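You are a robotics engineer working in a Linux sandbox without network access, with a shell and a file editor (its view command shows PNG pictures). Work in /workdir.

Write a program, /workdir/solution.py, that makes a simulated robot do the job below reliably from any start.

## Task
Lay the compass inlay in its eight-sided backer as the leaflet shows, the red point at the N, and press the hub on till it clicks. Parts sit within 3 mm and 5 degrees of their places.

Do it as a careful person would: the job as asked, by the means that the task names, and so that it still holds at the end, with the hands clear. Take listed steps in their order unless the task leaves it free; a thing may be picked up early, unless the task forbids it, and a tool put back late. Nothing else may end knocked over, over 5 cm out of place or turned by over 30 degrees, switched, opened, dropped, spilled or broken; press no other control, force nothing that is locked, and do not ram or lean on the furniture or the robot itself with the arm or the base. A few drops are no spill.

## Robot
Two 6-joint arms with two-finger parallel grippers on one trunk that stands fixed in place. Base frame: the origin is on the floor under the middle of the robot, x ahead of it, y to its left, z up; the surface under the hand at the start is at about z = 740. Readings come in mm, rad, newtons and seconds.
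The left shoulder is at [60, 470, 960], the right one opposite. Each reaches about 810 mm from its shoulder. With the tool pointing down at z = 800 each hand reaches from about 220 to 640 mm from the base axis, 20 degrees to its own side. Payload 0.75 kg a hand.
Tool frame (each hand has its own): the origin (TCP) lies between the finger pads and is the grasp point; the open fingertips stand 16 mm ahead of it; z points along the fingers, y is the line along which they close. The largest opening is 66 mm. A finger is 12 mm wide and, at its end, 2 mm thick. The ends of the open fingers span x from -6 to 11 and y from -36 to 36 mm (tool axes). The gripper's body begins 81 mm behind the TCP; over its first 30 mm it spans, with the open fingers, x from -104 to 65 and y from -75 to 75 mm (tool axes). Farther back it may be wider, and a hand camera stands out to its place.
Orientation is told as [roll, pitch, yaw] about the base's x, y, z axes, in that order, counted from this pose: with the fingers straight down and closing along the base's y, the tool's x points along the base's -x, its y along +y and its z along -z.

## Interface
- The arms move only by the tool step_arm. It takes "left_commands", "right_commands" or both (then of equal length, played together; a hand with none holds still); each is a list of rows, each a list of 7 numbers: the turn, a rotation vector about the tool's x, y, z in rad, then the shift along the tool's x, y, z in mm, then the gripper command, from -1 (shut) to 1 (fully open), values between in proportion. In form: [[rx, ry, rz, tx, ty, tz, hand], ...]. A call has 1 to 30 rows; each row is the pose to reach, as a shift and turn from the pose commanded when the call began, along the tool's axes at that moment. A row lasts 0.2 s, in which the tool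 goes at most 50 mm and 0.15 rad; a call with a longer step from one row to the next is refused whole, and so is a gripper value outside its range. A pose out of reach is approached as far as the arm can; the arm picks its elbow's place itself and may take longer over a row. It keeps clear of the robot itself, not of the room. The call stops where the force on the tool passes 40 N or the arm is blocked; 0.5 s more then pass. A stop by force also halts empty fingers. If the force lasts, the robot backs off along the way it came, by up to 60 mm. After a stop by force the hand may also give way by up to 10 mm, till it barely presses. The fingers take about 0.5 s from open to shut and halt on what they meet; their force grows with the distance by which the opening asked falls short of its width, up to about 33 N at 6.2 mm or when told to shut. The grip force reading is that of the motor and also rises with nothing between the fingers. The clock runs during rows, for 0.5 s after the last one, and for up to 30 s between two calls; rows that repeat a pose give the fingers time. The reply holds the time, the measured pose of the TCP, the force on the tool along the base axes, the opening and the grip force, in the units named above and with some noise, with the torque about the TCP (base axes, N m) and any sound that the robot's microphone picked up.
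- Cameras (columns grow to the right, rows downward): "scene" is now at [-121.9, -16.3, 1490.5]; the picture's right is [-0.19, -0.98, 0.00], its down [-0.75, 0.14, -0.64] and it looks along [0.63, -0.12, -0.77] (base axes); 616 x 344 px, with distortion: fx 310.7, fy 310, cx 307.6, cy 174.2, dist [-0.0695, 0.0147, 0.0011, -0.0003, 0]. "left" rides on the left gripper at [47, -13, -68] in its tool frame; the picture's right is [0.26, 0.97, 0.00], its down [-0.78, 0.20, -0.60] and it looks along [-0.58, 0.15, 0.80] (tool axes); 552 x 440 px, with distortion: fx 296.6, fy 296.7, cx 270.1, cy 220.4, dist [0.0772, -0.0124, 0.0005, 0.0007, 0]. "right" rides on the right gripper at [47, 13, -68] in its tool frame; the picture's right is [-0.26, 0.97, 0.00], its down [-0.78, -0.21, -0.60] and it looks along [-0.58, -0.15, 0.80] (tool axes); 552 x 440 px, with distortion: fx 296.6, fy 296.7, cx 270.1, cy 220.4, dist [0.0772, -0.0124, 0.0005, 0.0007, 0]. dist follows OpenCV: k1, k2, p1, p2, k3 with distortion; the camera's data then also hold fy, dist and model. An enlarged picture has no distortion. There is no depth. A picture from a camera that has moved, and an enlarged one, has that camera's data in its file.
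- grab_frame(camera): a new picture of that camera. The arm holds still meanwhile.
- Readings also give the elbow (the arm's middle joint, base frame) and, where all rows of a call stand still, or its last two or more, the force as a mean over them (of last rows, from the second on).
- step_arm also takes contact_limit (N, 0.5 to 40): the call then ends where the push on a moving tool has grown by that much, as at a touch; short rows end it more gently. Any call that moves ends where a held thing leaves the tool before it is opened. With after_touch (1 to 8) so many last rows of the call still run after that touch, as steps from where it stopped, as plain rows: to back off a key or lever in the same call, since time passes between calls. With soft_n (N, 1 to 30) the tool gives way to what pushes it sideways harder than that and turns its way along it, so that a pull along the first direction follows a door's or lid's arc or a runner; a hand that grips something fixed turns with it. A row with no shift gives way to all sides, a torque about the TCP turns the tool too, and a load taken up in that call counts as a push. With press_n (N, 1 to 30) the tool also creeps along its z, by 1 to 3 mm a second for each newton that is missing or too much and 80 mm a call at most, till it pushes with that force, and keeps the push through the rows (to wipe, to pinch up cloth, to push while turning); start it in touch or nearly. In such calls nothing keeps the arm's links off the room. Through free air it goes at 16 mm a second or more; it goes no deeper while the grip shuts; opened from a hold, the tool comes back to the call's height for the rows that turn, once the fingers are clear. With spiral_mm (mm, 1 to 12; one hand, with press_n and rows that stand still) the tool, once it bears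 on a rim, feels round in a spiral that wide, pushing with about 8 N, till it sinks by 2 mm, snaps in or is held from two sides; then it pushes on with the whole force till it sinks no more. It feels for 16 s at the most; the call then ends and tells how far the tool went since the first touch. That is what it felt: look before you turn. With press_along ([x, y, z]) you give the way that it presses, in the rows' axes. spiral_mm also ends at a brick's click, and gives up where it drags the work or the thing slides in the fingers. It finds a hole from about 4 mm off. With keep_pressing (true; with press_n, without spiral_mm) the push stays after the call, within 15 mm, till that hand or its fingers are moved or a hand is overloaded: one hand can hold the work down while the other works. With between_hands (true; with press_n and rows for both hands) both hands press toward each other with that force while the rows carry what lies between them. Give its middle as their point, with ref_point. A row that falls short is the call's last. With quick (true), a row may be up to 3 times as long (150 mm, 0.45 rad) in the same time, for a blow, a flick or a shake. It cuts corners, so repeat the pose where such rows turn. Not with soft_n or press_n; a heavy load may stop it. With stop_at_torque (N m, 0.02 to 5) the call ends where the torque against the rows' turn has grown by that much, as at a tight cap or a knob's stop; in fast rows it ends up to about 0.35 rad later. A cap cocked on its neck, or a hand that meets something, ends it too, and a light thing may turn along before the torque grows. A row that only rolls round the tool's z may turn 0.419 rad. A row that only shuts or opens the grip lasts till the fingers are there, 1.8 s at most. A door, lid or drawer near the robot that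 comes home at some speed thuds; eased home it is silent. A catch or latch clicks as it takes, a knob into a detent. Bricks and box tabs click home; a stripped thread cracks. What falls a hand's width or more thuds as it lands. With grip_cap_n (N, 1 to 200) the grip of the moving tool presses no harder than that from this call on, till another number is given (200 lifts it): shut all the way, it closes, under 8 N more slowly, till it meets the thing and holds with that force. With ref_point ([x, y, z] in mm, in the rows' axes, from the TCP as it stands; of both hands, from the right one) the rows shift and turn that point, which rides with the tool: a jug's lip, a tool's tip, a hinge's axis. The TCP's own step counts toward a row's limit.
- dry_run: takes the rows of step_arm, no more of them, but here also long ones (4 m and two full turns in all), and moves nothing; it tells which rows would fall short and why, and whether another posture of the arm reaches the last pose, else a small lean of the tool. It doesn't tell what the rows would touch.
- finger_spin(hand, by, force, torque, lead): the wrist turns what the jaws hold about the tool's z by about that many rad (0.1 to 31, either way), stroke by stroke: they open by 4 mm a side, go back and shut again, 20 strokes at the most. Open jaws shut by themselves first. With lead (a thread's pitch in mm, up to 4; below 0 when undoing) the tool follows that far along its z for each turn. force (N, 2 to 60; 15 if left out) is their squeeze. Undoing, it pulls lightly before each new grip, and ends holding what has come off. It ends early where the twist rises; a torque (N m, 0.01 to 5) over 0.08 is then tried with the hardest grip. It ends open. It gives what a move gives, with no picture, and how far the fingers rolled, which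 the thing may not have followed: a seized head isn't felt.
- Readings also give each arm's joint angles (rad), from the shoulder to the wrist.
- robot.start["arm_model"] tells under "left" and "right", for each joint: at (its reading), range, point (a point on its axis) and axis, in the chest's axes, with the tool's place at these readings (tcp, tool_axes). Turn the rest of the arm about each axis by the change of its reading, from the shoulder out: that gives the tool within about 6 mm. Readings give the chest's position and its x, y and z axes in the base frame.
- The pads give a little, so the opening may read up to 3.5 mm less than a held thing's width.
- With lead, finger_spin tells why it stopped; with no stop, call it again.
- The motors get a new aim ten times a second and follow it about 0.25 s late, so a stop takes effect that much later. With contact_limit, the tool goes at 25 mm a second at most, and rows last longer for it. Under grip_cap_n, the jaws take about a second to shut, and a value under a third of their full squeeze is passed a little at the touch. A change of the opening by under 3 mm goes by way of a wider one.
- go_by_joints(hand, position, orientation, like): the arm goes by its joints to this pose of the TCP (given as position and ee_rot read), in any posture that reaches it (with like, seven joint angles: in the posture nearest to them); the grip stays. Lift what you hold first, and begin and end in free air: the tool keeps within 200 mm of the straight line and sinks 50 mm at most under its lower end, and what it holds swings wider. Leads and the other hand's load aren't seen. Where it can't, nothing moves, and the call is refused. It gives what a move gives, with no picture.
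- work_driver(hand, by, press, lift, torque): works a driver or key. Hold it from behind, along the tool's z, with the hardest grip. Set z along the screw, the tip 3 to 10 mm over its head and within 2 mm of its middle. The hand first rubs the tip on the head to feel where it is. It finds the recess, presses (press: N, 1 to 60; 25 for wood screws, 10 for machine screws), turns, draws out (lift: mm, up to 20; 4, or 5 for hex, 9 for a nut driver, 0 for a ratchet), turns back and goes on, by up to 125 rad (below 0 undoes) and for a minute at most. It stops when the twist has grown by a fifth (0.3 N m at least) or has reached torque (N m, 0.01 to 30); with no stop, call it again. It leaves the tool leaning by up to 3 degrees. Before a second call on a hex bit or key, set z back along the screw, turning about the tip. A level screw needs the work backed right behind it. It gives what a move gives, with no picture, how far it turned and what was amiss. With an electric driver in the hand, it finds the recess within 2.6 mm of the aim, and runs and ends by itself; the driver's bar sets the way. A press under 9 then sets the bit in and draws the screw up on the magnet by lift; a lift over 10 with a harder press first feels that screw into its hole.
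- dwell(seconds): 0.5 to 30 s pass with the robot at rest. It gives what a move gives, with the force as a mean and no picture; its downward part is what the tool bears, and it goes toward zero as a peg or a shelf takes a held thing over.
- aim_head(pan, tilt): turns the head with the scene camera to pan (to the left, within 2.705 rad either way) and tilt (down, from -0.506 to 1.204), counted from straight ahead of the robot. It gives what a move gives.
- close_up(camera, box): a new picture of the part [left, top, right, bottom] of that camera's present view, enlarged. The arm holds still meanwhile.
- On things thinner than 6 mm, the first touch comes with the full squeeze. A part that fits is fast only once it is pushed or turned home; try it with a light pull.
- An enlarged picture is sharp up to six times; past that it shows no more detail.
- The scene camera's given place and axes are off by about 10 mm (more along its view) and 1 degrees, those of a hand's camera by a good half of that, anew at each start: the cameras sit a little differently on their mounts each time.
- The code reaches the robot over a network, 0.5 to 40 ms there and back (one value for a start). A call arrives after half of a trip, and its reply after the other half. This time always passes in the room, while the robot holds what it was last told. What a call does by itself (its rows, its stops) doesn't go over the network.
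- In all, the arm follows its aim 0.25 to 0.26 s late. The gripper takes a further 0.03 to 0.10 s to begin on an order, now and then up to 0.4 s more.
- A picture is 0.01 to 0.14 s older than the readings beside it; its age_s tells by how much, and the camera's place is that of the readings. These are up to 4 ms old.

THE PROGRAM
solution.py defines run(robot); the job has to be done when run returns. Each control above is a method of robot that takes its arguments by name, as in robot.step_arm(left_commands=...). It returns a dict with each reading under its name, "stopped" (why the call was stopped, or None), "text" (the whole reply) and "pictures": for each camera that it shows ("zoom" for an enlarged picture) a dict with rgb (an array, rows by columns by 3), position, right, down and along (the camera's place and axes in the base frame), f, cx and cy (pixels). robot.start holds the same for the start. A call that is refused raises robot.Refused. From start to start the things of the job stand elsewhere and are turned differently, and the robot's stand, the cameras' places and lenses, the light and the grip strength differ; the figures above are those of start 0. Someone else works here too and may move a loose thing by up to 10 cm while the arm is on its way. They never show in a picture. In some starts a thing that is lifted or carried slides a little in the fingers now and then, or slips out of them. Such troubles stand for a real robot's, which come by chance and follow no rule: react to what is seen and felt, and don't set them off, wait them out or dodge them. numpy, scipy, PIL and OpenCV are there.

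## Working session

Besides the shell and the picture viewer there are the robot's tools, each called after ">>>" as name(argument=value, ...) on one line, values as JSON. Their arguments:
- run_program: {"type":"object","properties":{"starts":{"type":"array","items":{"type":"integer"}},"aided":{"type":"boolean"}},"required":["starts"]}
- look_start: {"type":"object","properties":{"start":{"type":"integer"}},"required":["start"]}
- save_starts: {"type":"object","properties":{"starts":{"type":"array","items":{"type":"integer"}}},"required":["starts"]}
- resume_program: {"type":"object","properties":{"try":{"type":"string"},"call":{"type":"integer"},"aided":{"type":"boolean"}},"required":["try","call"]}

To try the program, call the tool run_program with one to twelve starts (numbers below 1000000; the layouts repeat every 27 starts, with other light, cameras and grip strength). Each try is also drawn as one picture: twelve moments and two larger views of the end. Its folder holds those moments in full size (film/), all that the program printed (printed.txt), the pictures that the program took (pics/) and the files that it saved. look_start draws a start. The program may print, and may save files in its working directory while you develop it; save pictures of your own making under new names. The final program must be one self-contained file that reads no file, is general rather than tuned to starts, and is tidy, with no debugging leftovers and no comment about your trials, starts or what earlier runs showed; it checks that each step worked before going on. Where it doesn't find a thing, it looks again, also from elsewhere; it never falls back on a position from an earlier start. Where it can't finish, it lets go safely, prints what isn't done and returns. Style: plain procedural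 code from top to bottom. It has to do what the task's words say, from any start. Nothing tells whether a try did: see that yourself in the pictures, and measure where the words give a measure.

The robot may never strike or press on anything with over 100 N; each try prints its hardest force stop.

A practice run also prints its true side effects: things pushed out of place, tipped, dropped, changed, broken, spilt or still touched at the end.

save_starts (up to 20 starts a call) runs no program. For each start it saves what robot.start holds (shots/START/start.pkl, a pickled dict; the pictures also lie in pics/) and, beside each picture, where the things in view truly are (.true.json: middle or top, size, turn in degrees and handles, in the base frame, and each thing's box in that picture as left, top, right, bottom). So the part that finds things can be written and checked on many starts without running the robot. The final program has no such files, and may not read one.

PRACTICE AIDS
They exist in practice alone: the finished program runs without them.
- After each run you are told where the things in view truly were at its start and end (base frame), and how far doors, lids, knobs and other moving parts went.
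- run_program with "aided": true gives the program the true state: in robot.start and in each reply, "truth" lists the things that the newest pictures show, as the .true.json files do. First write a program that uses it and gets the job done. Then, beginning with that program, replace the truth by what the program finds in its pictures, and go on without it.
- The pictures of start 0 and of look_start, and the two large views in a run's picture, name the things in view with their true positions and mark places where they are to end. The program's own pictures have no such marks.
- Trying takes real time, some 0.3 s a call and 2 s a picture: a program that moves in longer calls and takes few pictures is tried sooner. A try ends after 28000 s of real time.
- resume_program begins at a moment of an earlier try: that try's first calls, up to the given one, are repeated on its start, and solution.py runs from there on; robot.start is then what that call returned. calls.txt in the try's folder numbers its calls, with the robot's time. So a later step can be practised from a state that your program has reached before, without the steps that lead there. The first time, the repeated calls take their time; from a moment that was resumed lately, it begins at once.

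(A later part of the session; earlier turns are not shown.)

```bash
cd /workdir && cat src/f_world.py src/h_job.py
```

```text
# ---------------------------------------------------------------- the map
def aim_head(robot, wander):
    """Turn the head to the table, off its middle by up to so much."""
    pan, tilt = (0, 0.8) + RANDOM.uniform(-wander, wander, 2)
    robot.aim_head(pan=float(pan), tilt=float(tilt))


def head_views(robot):
    """The whole picture of the head camera, and enlarged ones that cover the area."""
    whole = new_view(robot.grab_frame(camera="scene")["pictures"]["scene"])
    size = np.array(whole["blind"].shape[::-1])
    corners = project(whole, [(x, y, TABLE) for x in (AREA[0][0] + 50, AREA[0][1] - 20) for y in AREA[1]])
    low, high, box = np.maximum(corners.min(0), 0), np.minimum(corners.max(0), size), size * whole["lens"][0, 0] / 1100
    starts = [np.linspace(low[k], high[k] - box[k], int(np.ceil((high - low)[k] / (box[k] - 6)))) for k in (0, 1)]
    return [whole] + [new_view(robot.close_up(camera="scene", box=[int(value) for value in (x, y, x + box[0], y + box[1])])["pictures"]["zoom"])
                      for x, y in itertools.product(*starts)]


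def still_there(view, things, members):
    """Fit things anew where they were last seen; false if they aren't there."""
    if agreement(view, things, members)[0] < 0.8:
        fit_again(view, things, members, 6, True)
    refine(view, things, [group_of(members, 2, True)], (3, 2, 2))
    return agreement(view, things, members)[0] > 0.72


def clicked(world):
    """Whether the hub has been heard to click on, and not to come off again."""
    heard = world["arms"]["left"]["heard"]
    return max(heard.rfind("snap"), heard.rfind("click")) > heard.rfind("pop")


def stays_seated(world, rough, piece):
    """Whether the backer looks more as it would with this piece in its place than without it."""
    near, others = cropped(rough, piece["pose"][:3, 3], 50), [thing for thing in world["things"] if thing is not piece]
    return clicked(world) if piece["kind"] == "hub" else oddness(near, world["things"]).sum() < oddness(near, others).sum()


def forget(world, piece):
    world["things"] = [thing for thing in world["things"] if thing is not piece]
    world["last seen"][piece["kind"]] = piece["pose"][:2, 3]


def cleared(view, empty):
    """A view in which all that shows the same without the kit is painted over like the table."""
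    same = cv2.blur(norm(view["image"] - empty, axis=2), (3, 3)) < 20
    return dict(view, image=np.where(same[..., None], GREEN, view["image"]))


def survey(world):
    """With the hands out of the way, find the backer and the pieces with the head camera."""
    for arm in world["arms"].values():
        if not arm["parked"]:
            park(arm)
    first = world["head"] is None
    views = head_views(world["robot"])
    view, rough = (even_colours(mosaic(views, scale)) for scale in (1.0, 2.0))
    backer, given = world["things"][0], view["camera"]
    if not first:
        view["camera"] = rough["camera"] = world["head"] @ given
    if first or not still_there(view, assembly_of(world), assembly_of(world)):
        find_backer(view, rough, assembly_of(world))
    if first:
        level_by(view, backer)
        rough["camera"] = view["camera"]
    if agreement(view, assembly_of(world), [backer])[0] < (0.8 if first else 0.5):
        aim_head(world["robot"], 0.12)
        raise RuntimeError("the backer isn't found")
    for piece in world["things"][1:]:
        if not (still_there(view, world["things"], [piece]) if piece["place"] is None else stays_seated(world, rough, piece)):
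            forget(world, piece)
    find_pieces(view, rough, world["things"], False)
    find_pieces(*((view, rough) if first else map(cleared, (view, rough), world["empty"])), world["things"], True)
    if first:
        true_up(view, world["things"])
        rough["camera"], world["head"] = view["camera"], view["camera"] @ inv(given)
        world["home"] = backer["pose"][:2, 3].copy()
        world["empty"] = [np.where(shown(each, world["things"], 2)[..., None], GREEN, each["image"]) for each in (view, rough)]
    for thing in world["things"]:
        thing["unsure"] &= not first
        thing["doubt"] = 1.0 if thing["place"] is not None or lies_flat(thing) else 6.0
    map_table(world, rough)
    world["stale"] = False


def seek(world):
    """Look for missing pieces from elsewhere: with the hand cameras, round where one was last seen and then farther afield."""
    known = len(world["things"])
    for away in (0, 40, 70, 70, 110, 150, 200, 250, 300, 350):
        if not missing_from(world["things"]):
            break
        spot = world["last seen"].get(missing_from(world["things"])[0], world["home"]) + away * unit(RANDOM.normal(size=2))
        arm = world["arms"]["left" if spot[1] > 0 else "right"]
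        tools = [level(*spot, TABLE + TALL + 30, k * np.pi / 4) @ DOWN @ shifted(back, 0, 0) for back in (90, 170) for k in RANDOM.permutation(8)]
        tools = [tool for tool in tools if tool[0, 3] > STAND + 70 and reaches(arm, tool, margin=0.05)]
        if tools:
            take_turn(world, arm)
            arm["opening"] = 66.0
            travel(arm, tools[0])
            seen = look(world, arm)
            view, rough = (even_colours(mosaic([seen], scale)) for scale in (1.0, 2.0))
            find_pieces(view, rough, world["things"], True)
    for piece in world["things"][known:]:
        piece.update(hidden=True, doubt=4.0)
    world["stale"], world["lost"] = False, len(missing_from(world["things"]))


def room_map(blocked):
    """How far each cell is from the nearest blocked one."""
    return cv2.distanceTransform(np.uint8(~blocked), cv2.DIST_L2, 5)


def map_table(world, rough):
    """Note where the table is bare, and how far each pixel of the head camera is from things that may be tall."""
    bare = np.uint8(greenish(rough["image"]) | shown(rough, world["things"], 5))
    brightest, dimmest = rough["image"].max(2), rough["image"].min(2)
    grey = (brightest - dimmest < 0.2 * brightest) & (brightest > 85) & (brightest < 215)
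    tall = ~(bare | cv2.morphologyEx(np.uint8(grey), cv2.MORPH_OPEN, np.ones((7, 7)))).astype(bool)
    tall[int(project(rough, (STAND + 60, 0, TABLE))[1]):] = False
    tall = cv2.morphologyEx(np.uint8(tall), cv2.MORPH_OPEN, np.ones((2, 2)))
    tall = cv2.morphologyEx(cv2.morphologyEx(tall, cv2.MORPH_CLOSE, np.ones((9, 9))), cv2.MORPH_OPEN, np.ones((9, 9))) > 0
    x, y = np.meshgrid(*(np.arange(*span) for span in AREA), indexing="ij")
    at = project(rough, np.stack([x, y, np.full(x.shape, TABLE)], -1))
    world["bare"] = look_up(cv2.morphologyEx(bare, cv2.MORPH_CLOSE, np.ones((3, 3))), at, cv2.INTER_NEAREST) > 0
    world["room"] = dict(rough, image=2 * np.minimum(room_map(tall), 100) - 2 * room_map(~tall))


def heights_round(world, piece):
    """How high the things on the table are, with a wider margin round the other loose pieces."""
    held = [arm["held"] for arm in world["arms"].values()]
    known = assembly_of(world) + [piece] * (not any(piece is other for other in held))
    return np.maximum(height_map(known), height_map([other for other in loose_in(world) if other is not piece], 3))


@functools.lru_cache(maxsize=256)
def hand_points(width):
    """Points on the fingers, the camera, the gripper's body and the wrist, in the tool frame."""
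    rings = np.vstack(finger_rings(width, 0, 4, 9, 15, 22, 32, 46, 62))
    camera = list(itertools.product((30, 66), (-30, 0, 30), (-62,)))
    body = list(itertools.product((-104, -60, -20, 20, 65), (-75, -37, 0, 37, 75), (-77, -115)))
    wrist = list(itertools.product((-50, 50), (-50, 50), (-160, -200)))
    return np.vstack([rings.reshape(-1, 3), ((rings + np.roll(rings, 1, 1)) / 2).reshape(-1, 3), camera, body, wrist])


def hand_fits(arm, heights, tool, opening):
    """Whether the hand keeps off the things on the table and, as the robot reckons it, off the stand."""
    points = carry(tool, hand_points(opening))
    if (points[:, 2] - TABLE - heights[cells(points)]).min() < 2.5:
        return False
    if points[:, 0].min() < STAND + 40:
        points = carry(tool_at(arm["side"], joints_to(arm, tool)), hand_points(opening))
    return ((points[:, 0] > STAND) | (points[:, 2] > TABLE + STAND_TOP)).all()


def hand_room(world, tool):
    """How far the hand is from where the head camera can't rule out something tall; below 0 if it is in there."""
    points = carry(tool, hand_points(66))
    if world["room"] is None:
        return 100
    rooms = [look_up(world["room"]["image"], project(world["room"], where)[None])[0] for where in (points, raised(points[:, :2], TABLE))]
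    return np.max(rooms + [points[:, 2] - TABLE - TALL], axis=0).min()


def take_turn(world, arm):
    """Only one hand at a time is over the table."""
    for other in world["arms"].values():
        if other is not arm and not other["parked"]:
            park(other)
    arm["parked"] = False


# ---------------------------------------------------------------- moving the backer
def choose_station(world):
    """Where the left hand reaches all of the backer from straight above: on the bare table, and best straight off a side."""
    backer, room = world["things"][0]["pose"], room_map(~world["bare"])
    rim, choices = raised(polygon(RIM), 0), []
    for x, y in itertools.product(np.arange(STAND + RIM + 48, 500, 4), np.arange(100, 300, 4)):
        way = np.array([x, y]) - backer[:2, 3]
        if 400 < np.hypot(x - SHOULDER[0], y - SHOULDER[1]) < 436 and room[cells(carry(level(x, y, 0, yaw_of(backer)), rim))].min() > 10:
            aslant = abs(wrap(8 * (np.arctan2(way[1], way[0]) - yaw_of(backer))) / 8)
            choices.append((norm(way) * (1 + 1.2 * aslant), x, y))
    if not choices:
        raise RuntimeError("there is no room for the backer within reach")
    return np.array(min(choices)[1:])


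def lower_to_rim(world, grasp, opening):
    """Bring the left hand down to this pose in the backer's frame, and give that pose."""
    arm, backer = world["arms"]["left"], world["things"][0]
    take_turn(world, arm)
    arm["opening"] = opening
    travel(arm, lifted(arm, backer["pose"] @ grasp, CLEAR + 10))
    if not sees(look(world, arm), backer):
        raise RuntimeError("the backer isn't where it was")
    target = backer["pose"] @ grasp
    glide(arm, shifted(0, 0, 25) @ target, target, pace=6)
    if norm(miss_of(arm, target)) > 4:
        raise RuntimeError("the fingers don't get down at the backer's rim")
    world["stale"] = True
    return target


def side_towards(backer, way, eighths):
    """Of these sides, the one that faces this way best, as a turn of the backer's frame."""
    return max((level(0, 0, 0, k * np.pi / 4) for k in eighths), key=lambda turn: (backer["pose"] @ turn)[:3, 0] @ way)


def draw_backer(world, goal):
    """Take the backer by its rim, at the empty side that faces the goal best, and draw it over the table."""
    arm, backer = world["arms"]["left"], world["things"][0]
    way = np.r_[goal - backer["pose"][:2, 3], 0]
    side = side_towards(backer, way, [PLACES[place][1] for place in empty_places(world) if PLACES[place][0] in BORDERS])
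    for lean in (0, 0.08, 0.16, 0.24, 0.32, 0.4):
        grasps = [side @ pose((0, lean, 0), ((CHANNEL[1] + RIM) / 2, 0, FLOOR + 0.5 - 4 * lean)) @ level(0, 0, 0, turn) @ DOWN @ shifted(*-FINGERTIP)
                  for turn in (np.pi / 2, -np.pi / 2)]
        grasp = min(grasps, key=lambda tool: abs(joints_to(arm, backer["pose"] @ tool)[5]))
        if reaches(arm, backer["pose"] @ grasp, shifted(0, 0, CLEAR) @ backer["pose"] @ grasp):
            break
    target = lower_to_rim(world, grasp, 26)
    set_fingers(arm, 0)
    glide(arm, *[shifted(*(way * share + 16 * unit(way) - (0, 0, 6))) @ target for share in (0.1, 1)], pace=7)
    moved = -miss_of(arm, target) * (1, 1, 0)
    note("drawn", arm["width"], miss_of(arm, target), way)
    move_things(assembly_of(world), shifted(*moved))
    glide(arm, shifted(*moved + (0, 0, 3)) @ target, pace=4)
    note("force")
    set_fingers(arm, 24)
    lift_clear(arm)


def push_way(backer, way):
    """This way, or if it slants too much from all sides of the backer, a first leg that makes up for the slant."""
    ahead, across = (backer["pose"] @ side_towards(backer, way, range(8)))[:3, :2].T
    aside = way @ across
    return abs(aside) * ahead + aside * across if abs(aside) > 0.15 * (way @ ahead) + 18 else way


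def push_backer(world):
    """Push the backer with two fingertips towards where it stood, at the side that faces away from there."""
    arm, backer = world["arms"]["left"], world["things"][0]
    way = push_way(backer, np.r_[world["home"] - (12, 0) - backer["pose"][:2, 3], 0])
    side = side_towards(backer, way, range(8))
    ahead, across = (backer["pose"] @ side)[:3, :2].T
    slant = ahead + np.clip((way @ across) / (way @ ahead), -0.15, 0.15) * across
    world["pushes"] += 1
    target = lower_to_rim(world, side @ pose((0, -0.07, 0), (-RIM - 14, 0, 5)) @ DOWN @ shifted(*-FINGERTIP), 66)
    path = [joints_to(arm, shifted(*slant * length) @ target) for length in np.arange(0, way @ ahead + 20, 1.5)]
    for first in range(0, len(path), 12):
        if margin_of(path[first:first + 12][-1]) < -0.09 or miss_of(arm, target)[2] < -8:
            break
        follow(arm, path[first:first + 12], press_n=5)   # or the soft arm would dip, and wedge the backer against the table
        note("force")
    moved = -miss_of(arm, target) * (1, 1, 0) - 5 * ahead
    note("pushed", miss_of(arm, target), way)
    move_things(assembly_of(world), shifted(*moved))
    follow(arm, straight_path(arm, [shifted(*moved - 6 * ahead + (0, 0, 3)) @ target], 5))
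    lift_clear(arm)


def bring_backer(world):
    """Take the next step to get the backer within reach: clear its way, survey the way, draw it along."""
    backer, goal = world["things"][0]["pose"], choose_station(world)
    rims = np.vstack([carry(level(*at, 0, yaw_of(backer)), raised(polygon(RIM), 0)) for at in (backer[:2, 3], goal)])
    room = room_map(cover(empty_map(), rims, 1) > 0)
    world["way"] = room < 14
    blocking = [piece for piece in loose_in(world) if room[cells(carry(piece["pose"], edge_points(piece["kind"])))].min() < 12
                and unit(piece["pose"][:2, 3] - backer[:2, 3]) @ unit(goal - backer[:2, 3]) > -0.35]
    if blocking:
        move_aside(world, max(blocking, key=lambda piece: norm(piece["pose"][:2, 3] - goal)))
    elif not all(arm["parked"] for arm in world["arms"].values()):
        survey(world)
    else:
        draw_backer(world, goal)
        world["way"][:] = False


# ---------------------------------------------------------------- laying the pieces
def empty_places(world):
    return [place for place in range(len(PLACES)) if place not in [thing["place"] for thing in world["things"]]]


def seat_piece(world, place):
    """Set the held piece into its place."""
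    arm, kind = world["arms"]["left"], PLACES[place][0]
    entry = entry_poses(kind)
    travel(arm, seat_of(world, place) @ shifted(0, 0, 4) @ entry[0] @ inv(arm["grip"]))
    for aside in (0, 0, 1.8, -1.8, 3.5, -3.5):
        view = look(world, arm)
        if not view["holds"] or not sees(view, world["things"][0]):
            raise RuntimeError(f"the {kind} piece doesn't show over its place")
        path = [seat_of(world, place) @ step @ inv(arm["grip"]) @ shifted(aside, 0, 0) for step in entry]
        glide(arm, *path[:2], pace=5)
        note("over", arm, world, place)
        glide(arm, *path[2:], pace=2)
        note("in", arm, world, place)
        if (inv(seat_of(world, place)) @ tool_of(arm) @ arm["grip"])[2, 3] < (5.5 if kind == "hub" else 1.3):
            return
        glide(arm, path[0])
    raise RuntimeError(f"the {kind} piece doesn't go in")


def note(*args):
    pass


def press_hub(world, place):
    """Press the held hub down, harder step by step, till it clicks."""
    arm = world["arms"]["left"]
    home = seat_of(world, place) @ inv(arm["grip"])
    for depth in (4, 7, 10, 14):
        if not clicked(world):
            glide(arm, shifted(0, 0, -depth) @ home, pace=2)
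            note("in", arm, world, place)
    if not clicked(world):
        raise RuntimeError("the hub doesn't click")


def check_seat(world, piece, place):
    """Look from the side whether a piece is down in its place; note it as seated if so, else where it lies."""
    arm, border = world["arms"]["left"], piece["kind"] in BORDERS
    piece.update(pose=seat_of(world, place), place=place, detail=PLATE - FLOOR)
    world["things"][0]["doubt"], arm["opening"] = 2.0, 66.0
    sides = [piece["pose"] @ level(0, 0, 62, turn + (not border) * np.pi / 2) @ shifted(-26, 0, 0) @ DOWN @ shifted(*-FINGERTIP) for turn in (0, np.pi)]
    travel(arm, max(sides, key=lambda tool: min(margin_of(joints_to(arm, tool)), 0.1) - 0.01 * abs(joints_to(arm, tool) - arm["joints"]).max()))
    view = look(world, arm)
    seat = piece["pose"] = seat_of(world, place)
    group = new_group([piece], seat, (0.05, 0.05, 0, 0 if border else 1, border, 3))
    refine(view, world["things"], [group], (9, 6, 4, 3, 2))
    rise, share = (corners_of(piece) - carry(seat, shape_of(piece)["starts"]))[:, 2], agreement(view, world["things"], [piece])
    note("check", rise.max(), rise.min(), group["moved"][3:5], share)
    if clicked(world) if piece["kind"] == "hub" else share[0] > FITS and rise.max() < 2.4:
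        piece["pose"] = seat
        return True
    piece.update(place=None, detail=0)
    return False


def lay(world, place):
    """Seat the held piece, let go and make sure of it."""
    arm = world["arms"]["left"]
    piece = arm["held"]
    seat_piece(world, place)
    if piece["kind"] == "hub":
        press_hub(world, place)
    let_go(arm, 6.5)
    lift_clear(arm, CLEAR + 10)
    if not check_seat(world, piece, place):
        raise RuntimeError(f"the {piece['kind']} piece doesn't sit in its place")
    world["stale"] |= place >= len(PLACES) - 2


def fill_place(world, place):
    """Lay a piece in this place, or else bring one to where the left hand can take it there."""
    kind, grasps = PLACES[place][0], grasps_for(world, place)
    pieces = sorted((piece for piece in loose_in(world) if piece["kind"] == kind), key=lambda piece: norm(piece["pose"][:3, 3] - SHOULDER))
    if not pieces:
        world["lost"] = 0
        raise RuntimeError(f"no {kind} piece is found")
    for piece in pieces:
        way = seat_grasp(world, heights_round(world, piece), piece["pose"], grasps)
        if way and piece["misses"] < 2:
            pick_up(world, world["arms"]["left"], piece, *way)
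            return lay(world, place)
    return move_aside(world, pieces[world["troubles"] // 2 % len(pieces)], grasps)


# ---------------------------------------------------------------- the job
def calibrate(world, arm):
    """Find how the camera sits on the hand, and look at the kit from a few sides to learn the arm's errors."""
    robot, side, sign = world["robot"], arm["side"], SIDES[arm["side"]]
    arm["mount"] = true_mount(robot.start["pictures"][side], read_tool(robot.start, side), 66)
    take_turn(world, arm)
    for x, y, height, yaw, lean in ((440, 130, 170, -0.8, 0), (470, 130, 120, 0.6, 0), (520, 150, 100, -2.0, 0.2),
                                    (610, 260, 90, -0.4, 0.45), (450, 260, 90, 2.0, 0)):
        outward = unit(np.array([x, y]) - SHOULDER[:2]) * (1, sign)
        travel(arm, pose(lean * np.array([outward[1], -outward[0], 0]), (x, y * sign, TABLE + height)) @ level(0, 0, 0, yaw * sign) @ DOWN)
        look(world, arm)
    if len(arm["sightings"]) < 3:
        raise RuntimeError(f"the {side} hand's camera doesn't find the kit")


def set_right(world, piece):
    """Take the next step to get a stray piece to lie upright on the open table."""
    if not (piece["unsure"] and lies_flat(piece) and find_underside(world, piece)):
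        place = empty_places(world)[0]
        move_aside(world, piece, grasps_for(world, place) if piece["kind"] == PLACES[place][0] else ())


def next_step(world):
    """Do the next thing that there is to do; false once all is done."""
    backer, places = world["things"][0], empty_places(world)
    unready = [arm for arm in world["arms"].values() if len(arm["sightings"]) < 3]
    strays = [piece for piece in loose_in(world) if stance_of(piece) or not lies_flat(piece) or piece["hidden"] or piece["unsure"]]
    if world["stale"]:
        survey(world)
    elif unready:
        calibrate(world, unready[-1])
    elif len(missing_from(world["things"])) > world["lost"]:
        seek(world)
    elif strays:
        set_right(world, max(strays, key=lambda piece: corners_of(piece)[:, 2].mean()))
    elif not all(grasps_for(world, place) for place in places):
        bring_backer(world)
    elif places:
        fill_place(world, places[0])
    elif norm(backer["pose"][:2, 3] - world["home"]) > 40 and world["pushes"] < 5:
        push_backer(world)
    else:
        return False
    return True


def make_safe(world):
    """After a trouble: rise, put down what a hand still holds, and leave the table to be surveyed anew."""
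    world["stale"] = True
    for arm in world["arms"].values():
        if arm["parked"]:
            continue
        send(arm, [arm["aim"]] * 2)
        if arm["held"] and arm["width"] < 4:
            arm["held"]["pose"] = tool_of(arm) @ arm["grip"]
            forget(world, arm["held"])
            arm["held"] = None
        if not arm["held"] and arm["opening"] == 0:
            set_fingers(arm, min(66, arm["width"] + 8))
        lift_clear(arm, CLEAR + 10)
        if arm["held"]:
            go_to(arm, tool_at(arm["side"], arm["joints"]))
            look(world, arm)
            put_down(world, arm)
        park(arm)


def run(robot):
    world = {"robot": robot, "things": [new_thing("backer", shifted(0, 0, TABLE))], "way": empty_map() > 0, "last seen": {},
             "head": None, "room": None, "stale": True, "troubles": 0, "lost": 0, "pushes": 0}
    world["arms"] = {side: new_arm(world, side) for side in SIDES}
    aim_head(robot, 0)
    fewest, steps, safe = len(PLACES), 0, True
    while world["troubles"] < 14:
        try:
            if not safe:
                make_safe(world)
                safe = True
            if world["troubles"] >= 10 or steps > 70:
                break
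            if not next_step(world):
                print("The inlay is laid and the hub has clicked on; the backer stands",
                      round(norm(world["things"][0]["pose"][:2, 3] - world["home"])), "mm from where it stood.")
                return
        except (RuntimeError, ValueError, cv2.error, robot.Refused) as trouble:
            print("Trouble:", str(trouble).split(";")[0])
            note("TROUBLE " + repr(trouble))
            world["troubles"], safe = world["troubles"] + 1, False
        steps += 1
        if len(empty_places(world)) < fewest:
            fewest, steps, world["troubles"] = len(empty_places(world)), 0, 0
    print("Not done:", ", ".join(PLACES[place][0] for place in empty_places(world)) or "putting the backer back")
```

```bash
cd /workdir && cat src/e_hand.py src/g_handling.py; ls runs/047_start84 runs/047_start84/dbg | tail -40
```

```text
# ---------------------------------------------------------------- the hand cameras
def true_mount(picture, tool, width):
    """Where the camera truly sits on the tool, from how the fingers show in its picture."""
    fits = []
    for _ in range(4):
        view, fingers = new_view(picture), [dict(new_thing("fingers", np.eye(4), width), lowest=-10)]
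        view["camera"] = inv(tool) @ view["camera"]
        group = new_group(fingers, view["camera"], (0.007, 0.007, 0.007, 4, 4, 8))
        search(view, fingers, group)
        refine(view, fingers, [group], (5, 4, 3, 2, 2))
        hand_to_camera(view, group)
        fits.append((agreement(view, fingers, fingers, 1.5)[0], view["camera"]))
    return max(fits, key=lambda fit: fit[0])[1]


def finger_shadow(lens, size, mount, width):
    """Where the fingers hide the picture."""
    mask = np.zeros(size, np.uint8)
    for rings in finger_rings(width, 62, 0):
        fill(mask, [cv2.convexHull(np.float32(pixels(lens, carry(inv(mount), rings.reshape(-1, 3)))))[:, 0]], 1)
    return cv2.dilate(mask, np.ones((9, 9))) > 0


def new_arm(world, side):
    robot = world["robot"]
    arm = {"world": world, "robot": robot, "side": side, "opening": 66.0, "heard": "", "held": None, "grip": None, "parked": False,
           "errors": np.zeros((7, 6)), "covariance": np.diag(LINK_ERRORS.ravel() ** 2), "sightings": [], "offset": np.eye(4)}
    take_readings(arm, robot.start)
    arm["aim"], arm["mount"] = arm["joints"], None
    return arm


def assembly_of(world):
    return [thing for thing in world["things"] if thing["kind"] == "backer" or thing["place"] is not None]


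def loose_in(world):
    return [thing for thing in world["things"] if thing["kind"] != "backer" and thing["place"] is None]


def group_of(members, doubt, flat=False):
    """A piece, or the backer with what sits in it, whose pose may be off by about so much."""
    first = members[0]
    turn, tipping = doubt / (150 if first["kind"] == "backer" else 40), not (flat or lies_flat(first))
    return new_group(members, shifted(*corners_of(first).mean(0)), (turn * tipping, turn * tipping, turn, doubt, doubt, doubt * tipping))


def fit_again(view, things, members, doubt, flat=False):
    """Seek things that aren't where they were thought to be. They stay as they were if they aren't found."""
    before = [thing["pose"] for thing in members]
    for _ in range(2):
        group = group_of(members, doubt, flat)
        search(view, things, group)
        refine(view, things, [group])
        if agreement(view, things, members, 3)[0] > FITS:
            return True
        for thing, old in zip(members, before):
            thing["pose"] = old
    return False


def fit_held(view, arm, things):
    """Measure how the held piece sits in the fingers: it may have slid along the pads, or tipped between them."""
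    tool, spin, fits = view["camera"] @ inv(arm["mount"]), arm["held"]["kind"] != "hub", []
    # The hub's side mirrors what is round it, and in the hand's shadow a piece's side may be as bright as its top.
    piece = dict(arm["held"], pose=tool @ arm["grip"], lowest=-1 if spin else HUB_SIDE - 1, plain=spin)
    spreads = ((0.005, 0.007, 0.007 * spin, 4, 0.4, 0.5), (0.008, 0.04, 0.015 * spin, 6, 0.5, 2), (0.015, 0.2, 0.04 * spin, 8, 0.8, 4),
               (0.02, 0.5, 0.08 * spin, 14, 1, 8), (0.25, 0.1, 0.25 * spin, 3, 3, 3))
    usual = max(agreement(view, things + [piece], [piece])[1], 60)
    for rank, slide in [(0, slide) for slide in (0, 3, -3, 6, -6, 9, -9)] + [(rank, None) for rank in range(len(spreads))]:
        piece["pose"] = tool @ shifted(slide or 0, 0, 0) @ arm["grip"]
        group = new_group([piece], tool @ shifted(*FINGERTIP), spreads[rank])
        if slide is None:
            search(view, things + [piece], group)
        refine(view, things + [piece], [group])
        share, count = agreement(view, things + [piece], [piece], 1.0)
        fits.append((share * min(1, count / usual) - 0.04 * rank, piece["pose"]))
        if slide is None and max(fit[0] for fit in fits) > 0.88:
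            break
    score, found = max(fits, key=lambda fit: fit[0])
    note("held", [fit[0] for fit in fits])
    if score > FITS - 0.15:
        arm["grip"] = inv(tool) @ found
    arm["held"]["pose"] = tool @ arm["grip"]
    return score > FITS - 0.15


def look(world, arm):
    """Take a picture with the hand camera, and correct by it the arm, what it holds and the things in view."""
    view = new_view(world["robot"].grab_frame(camera=arm["side"])["pictures"][arm["side"]])
    arm["offset"] = np.eye(4)
    expected, slopes = error_slopes(arm, arm["joints"])
    view["camera"] = expected @ arm["mount"]
    view["blind"] |= finger_shadow(view["lens"], view["blind"].shape, arm["mount"], arm["width"])
    things = [thing for thing in world["things"] if thing is not arm["held"]]
    if arm["held"]:
        view["holds"] = fit_held(view, arm, things)
        view["clear"], view["blind"] = view["blind"], view["blind"] | shown(view, [arm["held"]], 5)
    prior = 2 * slopes @ arm["covariance"] @ slopes.T + np.diag([0.005] * 3 + [0.8] * 3) ** 2
    whole = new_group(things, shifted(*expected[:3, 3]), prior)
    groups = [group_of(members, members[0]["doubt"]) for members in [[thing] for thing in loose_in(world) if thing is not arm["held"]] + [assembly_of(world)]]
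    search(view, things, whole)
    groups = [group for group in groups if in_view(view, group["members"][0])]
    seated = assembly_of(world)[1:]
    plays = [new_group([piece], piece["pose"], (0, 0, 0.006, 0.6, 0.6, 0.2)) for piece in seated if in_view(view, piece)]
    spread = refine(view, things, [whole] + groups + plays, (8, 6, 4, 3, 2, 2))[:6, :6]
    hand_to_camera(view, whole)
    view["found"], good = [], 0
    for members in (group["members"] for group in groups):
        share, count = agreement(view, things, members)
        if count > 25 and (share > FITS or fit_again(view, things, members, 8)):
            view["found"].append(members[0])
            members[0]["doubt"], good = 1.0, good + count * (share > FITS)
        elif count > 80:
            world["stale"] = True
    for piece in seated:
        piece["pose"] = seat_of(world, piece["place"])
    if good > 100:
        add_sighting(arm, expected, view["camera"] @ inv(arm["mount"]), prior, spread)
    arm["offset"] = view["camera"] @ inv(arm["mount"]) @ inv(tool_of(arm))
    return view


def add_sighting(arm, expected, found, prior, spread):
    """Keep what a picture told of the tool's pose beyond what was expected of it."""
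    information = inv(spread) - inv(prior)
    evidence = inv(spread) @ np.r_[twist(found @ inv(expected))[:3], (found - expected)[:3, 3]]
    blur = inv(np.eye(6) + information @ np.diag([0.003] * 3 + [0.5] * 3) ** 2)
    arm["sightings"].append((arm["joints"], expected, blur @ information, blur @ evidence))
    learn_errors(arm)


def sees(view, thing):
    return any(thing is other for other in view["found"])


# ---------------------------------------------------------------- picking up and putting down
def slice_of(kind, stance, along):
    """The points of a piece in this stance that lie beside a finger so far along it."""
    points = carry(stances(kind)[stance], edge_points(kind))
    return points[abs(points[:, 0] - along) < 6]


def new_grasp(kind, stance, along, height, turn, pitch=0.0, roll=0.0):
    """The tool's pose in a piece's frame, with the fingertips so far along it and so high, the width there and the span to open over."""
    across = slice_of(kind, stance, along)[:, 1]
    tool = level(along, (across.min() + across.max()) / 2, height, turn) @ pose((0, pitch, 0)) @ pose((roll, 0, 0))
    return {"tool": inv(stances(kind)[stance]) @ tool @ DOWN @ shifted(*-FINGERTIP), "width": np.ptp(across), "span": np.ptp(across),
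            "aslant": False}


def seat_grasps(kind):
    """The grasps from straight above that leave the fingers room beside the seated pieces, the best first."""
    if kind == "hub":
        return [new_grasp(kind, 0, 0, HUB_SIDE - 6.5, turn) for turn in np.arange(8) * np.pi / 4]
    alongs, depth = {"short": ((1, 1), 7.5), "brown": ((15, -15), 10)}.get(kind, ((0, 0), 10))
    return [new_grasp(kind, 0, along, HEIGHT - depth, turn) for along, turn in zip(alongs, (0, np.pi))]


@functools.lru_cache(maxsize=None)
def all_grasps(kind, stance):
    """Grasps that are good enough to carry a piece to another spot, as (cost, grasp), the best first."""
    alongs = {"hub": (0,), "short": (0, -11, 11, 22)}.get(kind, (0, -18, 18, -34, 34) if kind in BORDERS else (0, -11, 11, 22, 36))
    turns = [(turn, 0) for turn in range(0, 360, 30)] if (kind, stance) == ("hub", 0) else itertools.product((0, 180), (0, -18, 18, -33, 33, -48, 48))
    grasps, frame = [], stances(kind)[stance]
    for along, (turn, skew), pitch, roll in itertools.product(alongs, turns, range(-49, 50, 7), range(-36, 37, 6)):
        grasp, top = new_grasp(kind, stance, along, 0, *np.radians([turn + skew, pitch, roll])), min(slice_of(kind, stance, along)[:, 2].max(), HUB_SIDE)
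        grasp.update(span=(grasp["width"] + 10 * np.sin(np.radians(abs(skew)))) / np.cos(np.radians(skew)), aslant=abs(skew) > 30)
        opened, shut = (carry(frame @ grasp["tool"], np.reshape(finger_rings(width, 0), (8, 3)))[:, 2] for width in (grasp["span"] + 13, grasp["width"]))
        height = max(3.5 - opened.min(), top - 12 - shut.max())
        if grasp["span"] < 58 and height + max(shut[:4].min(), shut[4:].min()) < top - 5:
            cost = abs(along) / 3 + abs(skew) / 1.5 + abs(pitch) / 3 + (pitch / 14) ** 2 + abs(roll) * 0.8 + (roll / 6) ** 2
            grasps.append((cost, dict(grasp, tool=inv(frame) @ shifted(0, 0, height) @ frame @ grasp["tool"])))
            if (pitch, roll) == (0, 0):     # the same by the upper edge alone, for where something lies close
                grasps.append((cost + 8, dict(grasp, tool=inv(frame) @ shifted(0, 0, top - 5) @ frame @ grasp["tool"])))
    return sorted(grasps, key=lambda pair: pair[0])


def whim(world):
    """A chance amount that grows with the troubles, so that what went wrong isn't tried the same way again."""
    return RANDOM.uniform(0, 6 * max(0, world["troubles"] - 1))


def room_to_grasp(arm, heights, where, grasp):
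    """The opening with which the arm can take this grasp on a piece that lies there, or None."""
    tool = where @ grasp["tool"]
    if margin_of(joints_for(arm["side"], tool)) > -0.5:
        opening = next((opening for opening in np.minimum(np.round(grasp["span"]) + (22, 17, 13, 9, 7), 66) if hand_fits(arm, heights, tool, opening)), None)
        if opening and reaches(arm, tool, shifted(0, 0, CLEAR + 5) @ tool):
            return opening
    return None


def any_grasp(world, arm, piece):
    """The arm's best way to pick a piece up, as (cost, grasp, opening), or None."""
    heights, best = heights_round(world, piece), None
    for cost, grasp in all_grasps(piece["kind"], stance_of(piece)):
        if best and cost >= best[0]:
            break
        opening = room_to_grasp(arm, heights, piece["pose"], grasp)
        if opening:
            crowding = max(0, 15 - hand_room(world, piece["pose"] @ grasp["tool"]))
            cost += crowding + (grasp["span"] + 22 - opening) / 2 + whim(world)
            best = (cost, grasp, opening) if crowding < 40 and (not best or cost < best[0]) else best
    return best


def seat_of(world, place):
    """The pose in which a piece sits at this place."""
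    _, eighths, distance = PLACES[place]
    return world["things"][0]["pose"] @ level(0, 0, FLOOR, eighths * np.pi / 4) @ shifted(distance, 0, 0)


def entry_poses(kind):
    """A piece's way into its pocket, in the frame of its seat: tilted, one end first, along the pocket and down."""
    if kind == "hub":
        return [shifted(0, 0, height) for height in (34, 14, 2)]
    pivot, tilt, start = {"brown": (BORDER[1][0], 0.16, -3), "orange": (BORDER[0][0], -0.11, 7),
                          "short": (SHORT[2][0], 0.13, -6)}.get(kind, (LONG[2][0], 0.10, -7))
    push = 4 * np.sign(pivot)
    return [shifted(pivot + slide, 0, height) @ pose((0, angle, 0)) @ shifted(-pivot, 0, 0)
            for slide, height, angle in ((start, 28, tilt), (start, 9, tilt), (start, 0.5, tilt), (push, 0, tilt), (push, -1.5, 0), (0, -4, 0))]


def grasps_for(world, place):
    """The seat grasps with which the left hand reaches this place."""
    kind, seat = PLACES[place][0], seat_of(world, place)
    return [grasp for grasp in seat_grasps(kind)
            if reaches(world["arms"]["left"], *[seat @ step @ grasp["tool"] for step in entry_poses(kind)], margin=0.02)]


def seat_grasp(world, heights, where, grasps):
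    """The first of these grasps that the left hand can take on a piece that lies there, with its opening, or None."""
    for grasp in grasps:
        opening = room_to_grasp(world["arms"]["left"], heights, where, grasp)
        if opening and hand_room(world, where @ grasp["tool"]) > 8:
            return grasp, opening
    return None


def drawn_back(tool):
    """The pose that takes a leaning hand's fingers sideways off a piece."""
    return shifted(*-28 * unit(tool[:2, 2]), 5) @ tool


def find_spot(world, arm, grasps, tilt):
    """A free spot for the held piece, off the backer's way, where the left hand can take one of the grasps, if any are given."""
    piece = arm["held"]
    heights, stance, base = heights_round(world, piece), stances(piece["kind"])[stance_of(piece)], base_of(piece)
    outline = carry(stance, edge_points(piece["kind"]))[::5]
    opening = round(arm["width"]) + 16
    if tilt:    # with room for it to fall on its next face
        outline, stance = np.vstack([outline + (0, y, 0) for y in (0, 20, 40)]), pose((-tilt, 0, 0)) @ stance
        stance, opening = shifted(0, 0, -carry(stance, edge_points(piece["kind"]))[:, 2].min()) @ stance, opening - 10
    room, spots = room_map((heights > 0) | ~world["bare"] | world["way"]), []
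    for x, y in itertools.product(np.arange(264, 700, 14), np.arange(-560, 600, 14)):
        outs = [np.hypot(x - SHOULDER[0], y - SHOULDER[1] * SIDES[side]) for side in {arm["side"], "left" if grasps else arm["side"]}]
        if 270 < min(outs) and max(outs) < 680 and room[cells([(x, y)])][0] > 22:
            strain = sum(max(0, out - 530) for out in outs) / 4 + norm(base[:2, 3] - (x, y)) / 25 + whim(world)
            for yaw in np.arange(16) * np.pi / 8:
                spot = level(x, y, TABLE, yaw)
                gap = room[cells(carry(spot, outline))].min()
                if gap > 9:
                    spots.append((strain + max(0, 28 - gap) + abs(wrap(yaw - yaw_of(base))), spot @ stance))
    for _, spot in sorted(spots, key=lambda pair: pair[0]):
        tool = spot @ inv(arm["grip"])
        if (margin_of(joints_for(arm["side"], tool)) > -0.3 and hand_room(world, tool) > 15
                and carry(tool, hand_points(opening))[:, 0].min() > STAND + 10 and hand_fits(arm, heights, shifted(0, 0, 4) @ tool, opening)
                and reaches(arm, tool, shifted(0, 0, CLEAR + 5) @ tool, drawn_back(tool) if tilt else tool, margin=0.05)
                and (not grasps or seat_grasp(world, heights, spot, grasps))):
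            return spot
    return None


def miss_of(arm, target):
    """From the fingertips to where they should be."""
    return carry(target, FINGERTIP) - carry(tool_of(arm), FINGERTIP)


def reach_for(world, arm, piece, grasp, opening):
    """Look at a piece from close by, and bring the open fingers down beside it."""
    take_turn(world, arm)
    arm["opening"] = opening
    piece["misses"] += 1
    height = max(CLEAR, corners_of(piece)[:, 2].max() - TABLE + 18) + min(50, 4 * whim(world))
    for _ in range(2):
        travel(arm, lifted(arm, piece["pose"] @ grasp["tool"], height))
        if not sees(look(world, arm), piece):
            raise RuntimeError(f"the {piece['kind']} piece isn't where it was")
        target = piece["pose"] @ grasp["tool"]
        if norm(miss_of(arm, target)[:2]) < 10:
            break
    glide(arm, shifted(0, 0, 25) @ target, target)
    miss = miss_of(arm, target)
    note("miss", miss)
    if -9 < miss[2] < -2:
        glide(arm, shifted(0, 0, miss[2]) @ target)
        note("miss", miss_of(arm, target))
    if abs(miss_of(arm, target) - (0, 0, 1)).max() > 6:
        raise RuntimeError(f"the fingers don't get down beside the {piece['kind']} piece")
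    piece["doubt"] = 4.0


def straighten(world, arm, piece, grasp, opening):
    """Turn a piece that lies aslant between the fingers with a gentle pinch; from a firm one it might shoot off."""
    reach_for(world, arm, piece, grasp, opening)
    set_fingers(arm, 0, GENTLE)
    set_fingers(arm, opening)
    lift_clear(arm)
    world["stale"] = True


def pick_up(world, arm, piece, grasp, opening):
    reach_for(world, arm, piece, grasp, opening)
    set_fingers(arm, 0)
    if arm["width"] < 0.5 * grasp["width"]:
        raise RuntimeError(f"the fingers missed the {piece['kind']} piece")
    piece.update(hidden=False, misses=0)
    arm["held"], arm["taken from"], arm["grip"] = piece, piece["pose"], inv(tool_of(arm)) @ piece["pose"]
    arm["grip"][1, 3] = inv(grasp["tool"])[1, 3]
    lift_clear(arm, max(CLEAR, lowest_point(arm, tool_of(arm)) - TABLE + 20))


def let_go(arm, extra):
    """Open the fingers by so much."""
    arm["held"].update(pose=tool_of(arm) @ arm["grip"], doubt=3.0)
    arm["held"] = None
    set_fingers(arm, min(66, arm["width"] + extra))


def put_down(world, arm, grasps=()):
    """Lay the held piece on a free spot, else back where it came from. One that isn't upright is laid over by a quarter turn."""
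    piece = arm["held"]
    wishes = [(grasps, 0)] if grasps else []
    if stance_of(piece):
        wishes = [((), 1.0)] * (piece["kind"] in BORDERS and stance_of(piece) == 3) + [((), 0.9), ((), 0.7)]
    for wanted, tilt in wishes + [((), 0)]:
        spot = find_spot(world, arm, wanted, tilt)
        if spot is not None:
            break
    else:
        spot = arm["taken from"]
    note("put", spot[:2, 3], np.degrees(yaw_of(spot)), tilt, spot is arm["taken from"])
    target = spot @ inv(arm["grip"])
    travel(arm, lifted(arm, target, 30))
    glide(arm, shifted(0, 0, 8) @ target, shifted(0, 0, -1.5) @ target, pace=6)
    note("miss", miss_of(arm, target))
    if miss_of(arm, target)[2] < -9 and world["troubles"] < 3:
        raise RuntimeError("something lies on the spot")
    let_go(arm, 6 if tilt else 14)
    piece["pose"] = spot if spot is arm["taken from"] else flattened(piece)
    if tilt:
        glide(arm, drawn_back(target), pace=3)
        world["stale"], piece["unsure"] = True, piece["kind"] in BORDERS
    lift_clear(arm, CLEAR + 10)
    if spot is arm["taken from"]:
        raise RuntimeError(f"there is no free spot for the {piece['kind']} piece")


def move_aside(world, wanted, grasps=()):
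    """Carry a piece to a free spot with whichever hand takes it best; if none can, carry off a piece that hems it in."""
    for piece in sorted(loose_in(world), key=lambda piece: norm((piece["pose"] - wanted["pose"])[:3, 3])):
        ways = [(any_grasp(world, arm, piece), arm) for arm in world["arms"].values()
                if norm((piece["pose"] - wanted["pose"])[:3, 3]) < 90
                and np.hypot(*(piece["pose"][:3, 3] - SHOULDER * (1, SIDES[arm["side"]], 1))[:2]) < 820]
        ways = [(way[0] + 3 * (arm["side"] == "right"), arm, way[1:]) for way, arm in ways if way]
        if ways:
            _, arm, way = min(ways, key=lambda choice: choice[0])
            if way[0]["aslant"] and piece["misses"] < 2:
                return straighten(world, arm, piece, *way)
            pick_up(world, arm, piece, *way)
            look(world, arm)
            return put_down(world, arm, grasps if piece is wanted else ())
    raise RuntimeError(f"no hand can take the {wanted['kind']} piece")


def bevel_of(view, piece, sign):
    """By what share the upper face of a border piece darkens in the last mm before its left or its right edge."""
    base, size = base_of(piece), np.array(view["blind"].shape[::-1])
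    _, half, top = carry(inv(base), corners_of(piece)).max(0)
    along, across = np.meshgrid(np.arange(-40, 40, 0.5), np.arange(-4, 2, 0.1), indexing="ij")
    at = project(view, carry(base, np.stack([along, sign * (half + across), np.full(along.shape, top)], -1)))
    blue, shades = look_up(view["image"][..., 2], at)[((at > 2) & (at < size - 3)).all((1, 2))], []
    if len(blue) < 30:
        raise RuntimeError(f"the {piece['kind']} piece's edge doesn't show")
    for profile in (part.mean(0) for part in np.array_split(blue, 6)):
        edge = 30 + np.gradient(profile)[30:55].argmax()
        shades.append(1 - profile[edge - 9:edge - 5].mean() / profile[edge - 28:edge - 18].mean())
    return np.median(shades)


def find_underside(world, piece):
    """Tell from close above which way up a border piece lies: its underside has bevelled edges. False if no hand gets there."""
    top = corners_of(piece)[:, 2].max() - base_of(piece)[2, 3]
    for pitch, turn, arm in itertools.product((0, 0.2, -0.2, 0.4, -0.4), (0, np.pi), world["arms"].values()):
        over = level(0, 0, top + 36, turn) @ pose((0, pitch, 0)) @ DOWN @ shifted(0, -arm["mount"][1, 3], -FINGERTIP[2])
        if reaches(arm, base_of(piece) @ over, margin=0.05) and hand_room(world, base_of(piece) @ over) > 8:
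            break
    else:
        return False
    take_turn(world, arm)
    arm["opening"] = 66.0
    for _ in range(3):
        travel(arm, base_of(piece) @ over)
        view = look(world, arm)
        if not sees(view, piece):
            raise RuntimeError(f"the {piece['kind']} piece isn't where it was")
        if abs((inv(base_of(piece)) @ view["camera"])[1, 3]) < 5:
            break
    middle = np.clip(project(view, carry(base_of(piece), (0, 0, top))), 90, np.array(view["blind"].shape[::-1]) - 90)
    box = [int(value) for value in (*middle - (85, 68), *middle + (85, 68))]
    zoom = new_view(world["robot"].close_up(camera=arm["side"], box=box)["pictures"]["zoom"])
    zoom["camera"] = view["camera"] @ inv(view["given"]) @ zoom["given"]
    left, right = bevel_of(zoom, piece, 1), bevel_of(zoom, piece, -1)
    note("top", zoom, view, piece, left, right)
    if {0: left + right > 0.16, 3: left + right < 0.16}.get(stance_of(piece), right > left):
        piece["pose"] = piece["pose"] @ pose((np.pi, 0, 0), (0, 0, HEIGHT))
    piece["unsure"] = False
    return True


0335.jpg
0338.jpg
0342.jpg
0353.jpg
0358.jpg
0365.jpg
0370.jpg
0374.jpg
0385.jpg
0391.jpg
0398.jpg
0403.jpg
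0407.jpg
0420.jpg
0438_s.jpg
0441.jpg
0444.jpg
0450.jpg
0457.jpg
0462.jpg
0466.jpg
0477.jpg
0495_s.jpg
0498.jpg
0511_s.jpg
0514.jpg
0527_s.jpg
0530.jpg
0543_s.jpg
0546.jpg
0559_s.jpg
0562.jpg
0575_s.jpg
0578.jpg
0591_s.jpg
0594.jpg
0607_s.jpg
0610.jpg
0623_s.jpg
0626.jpg
```

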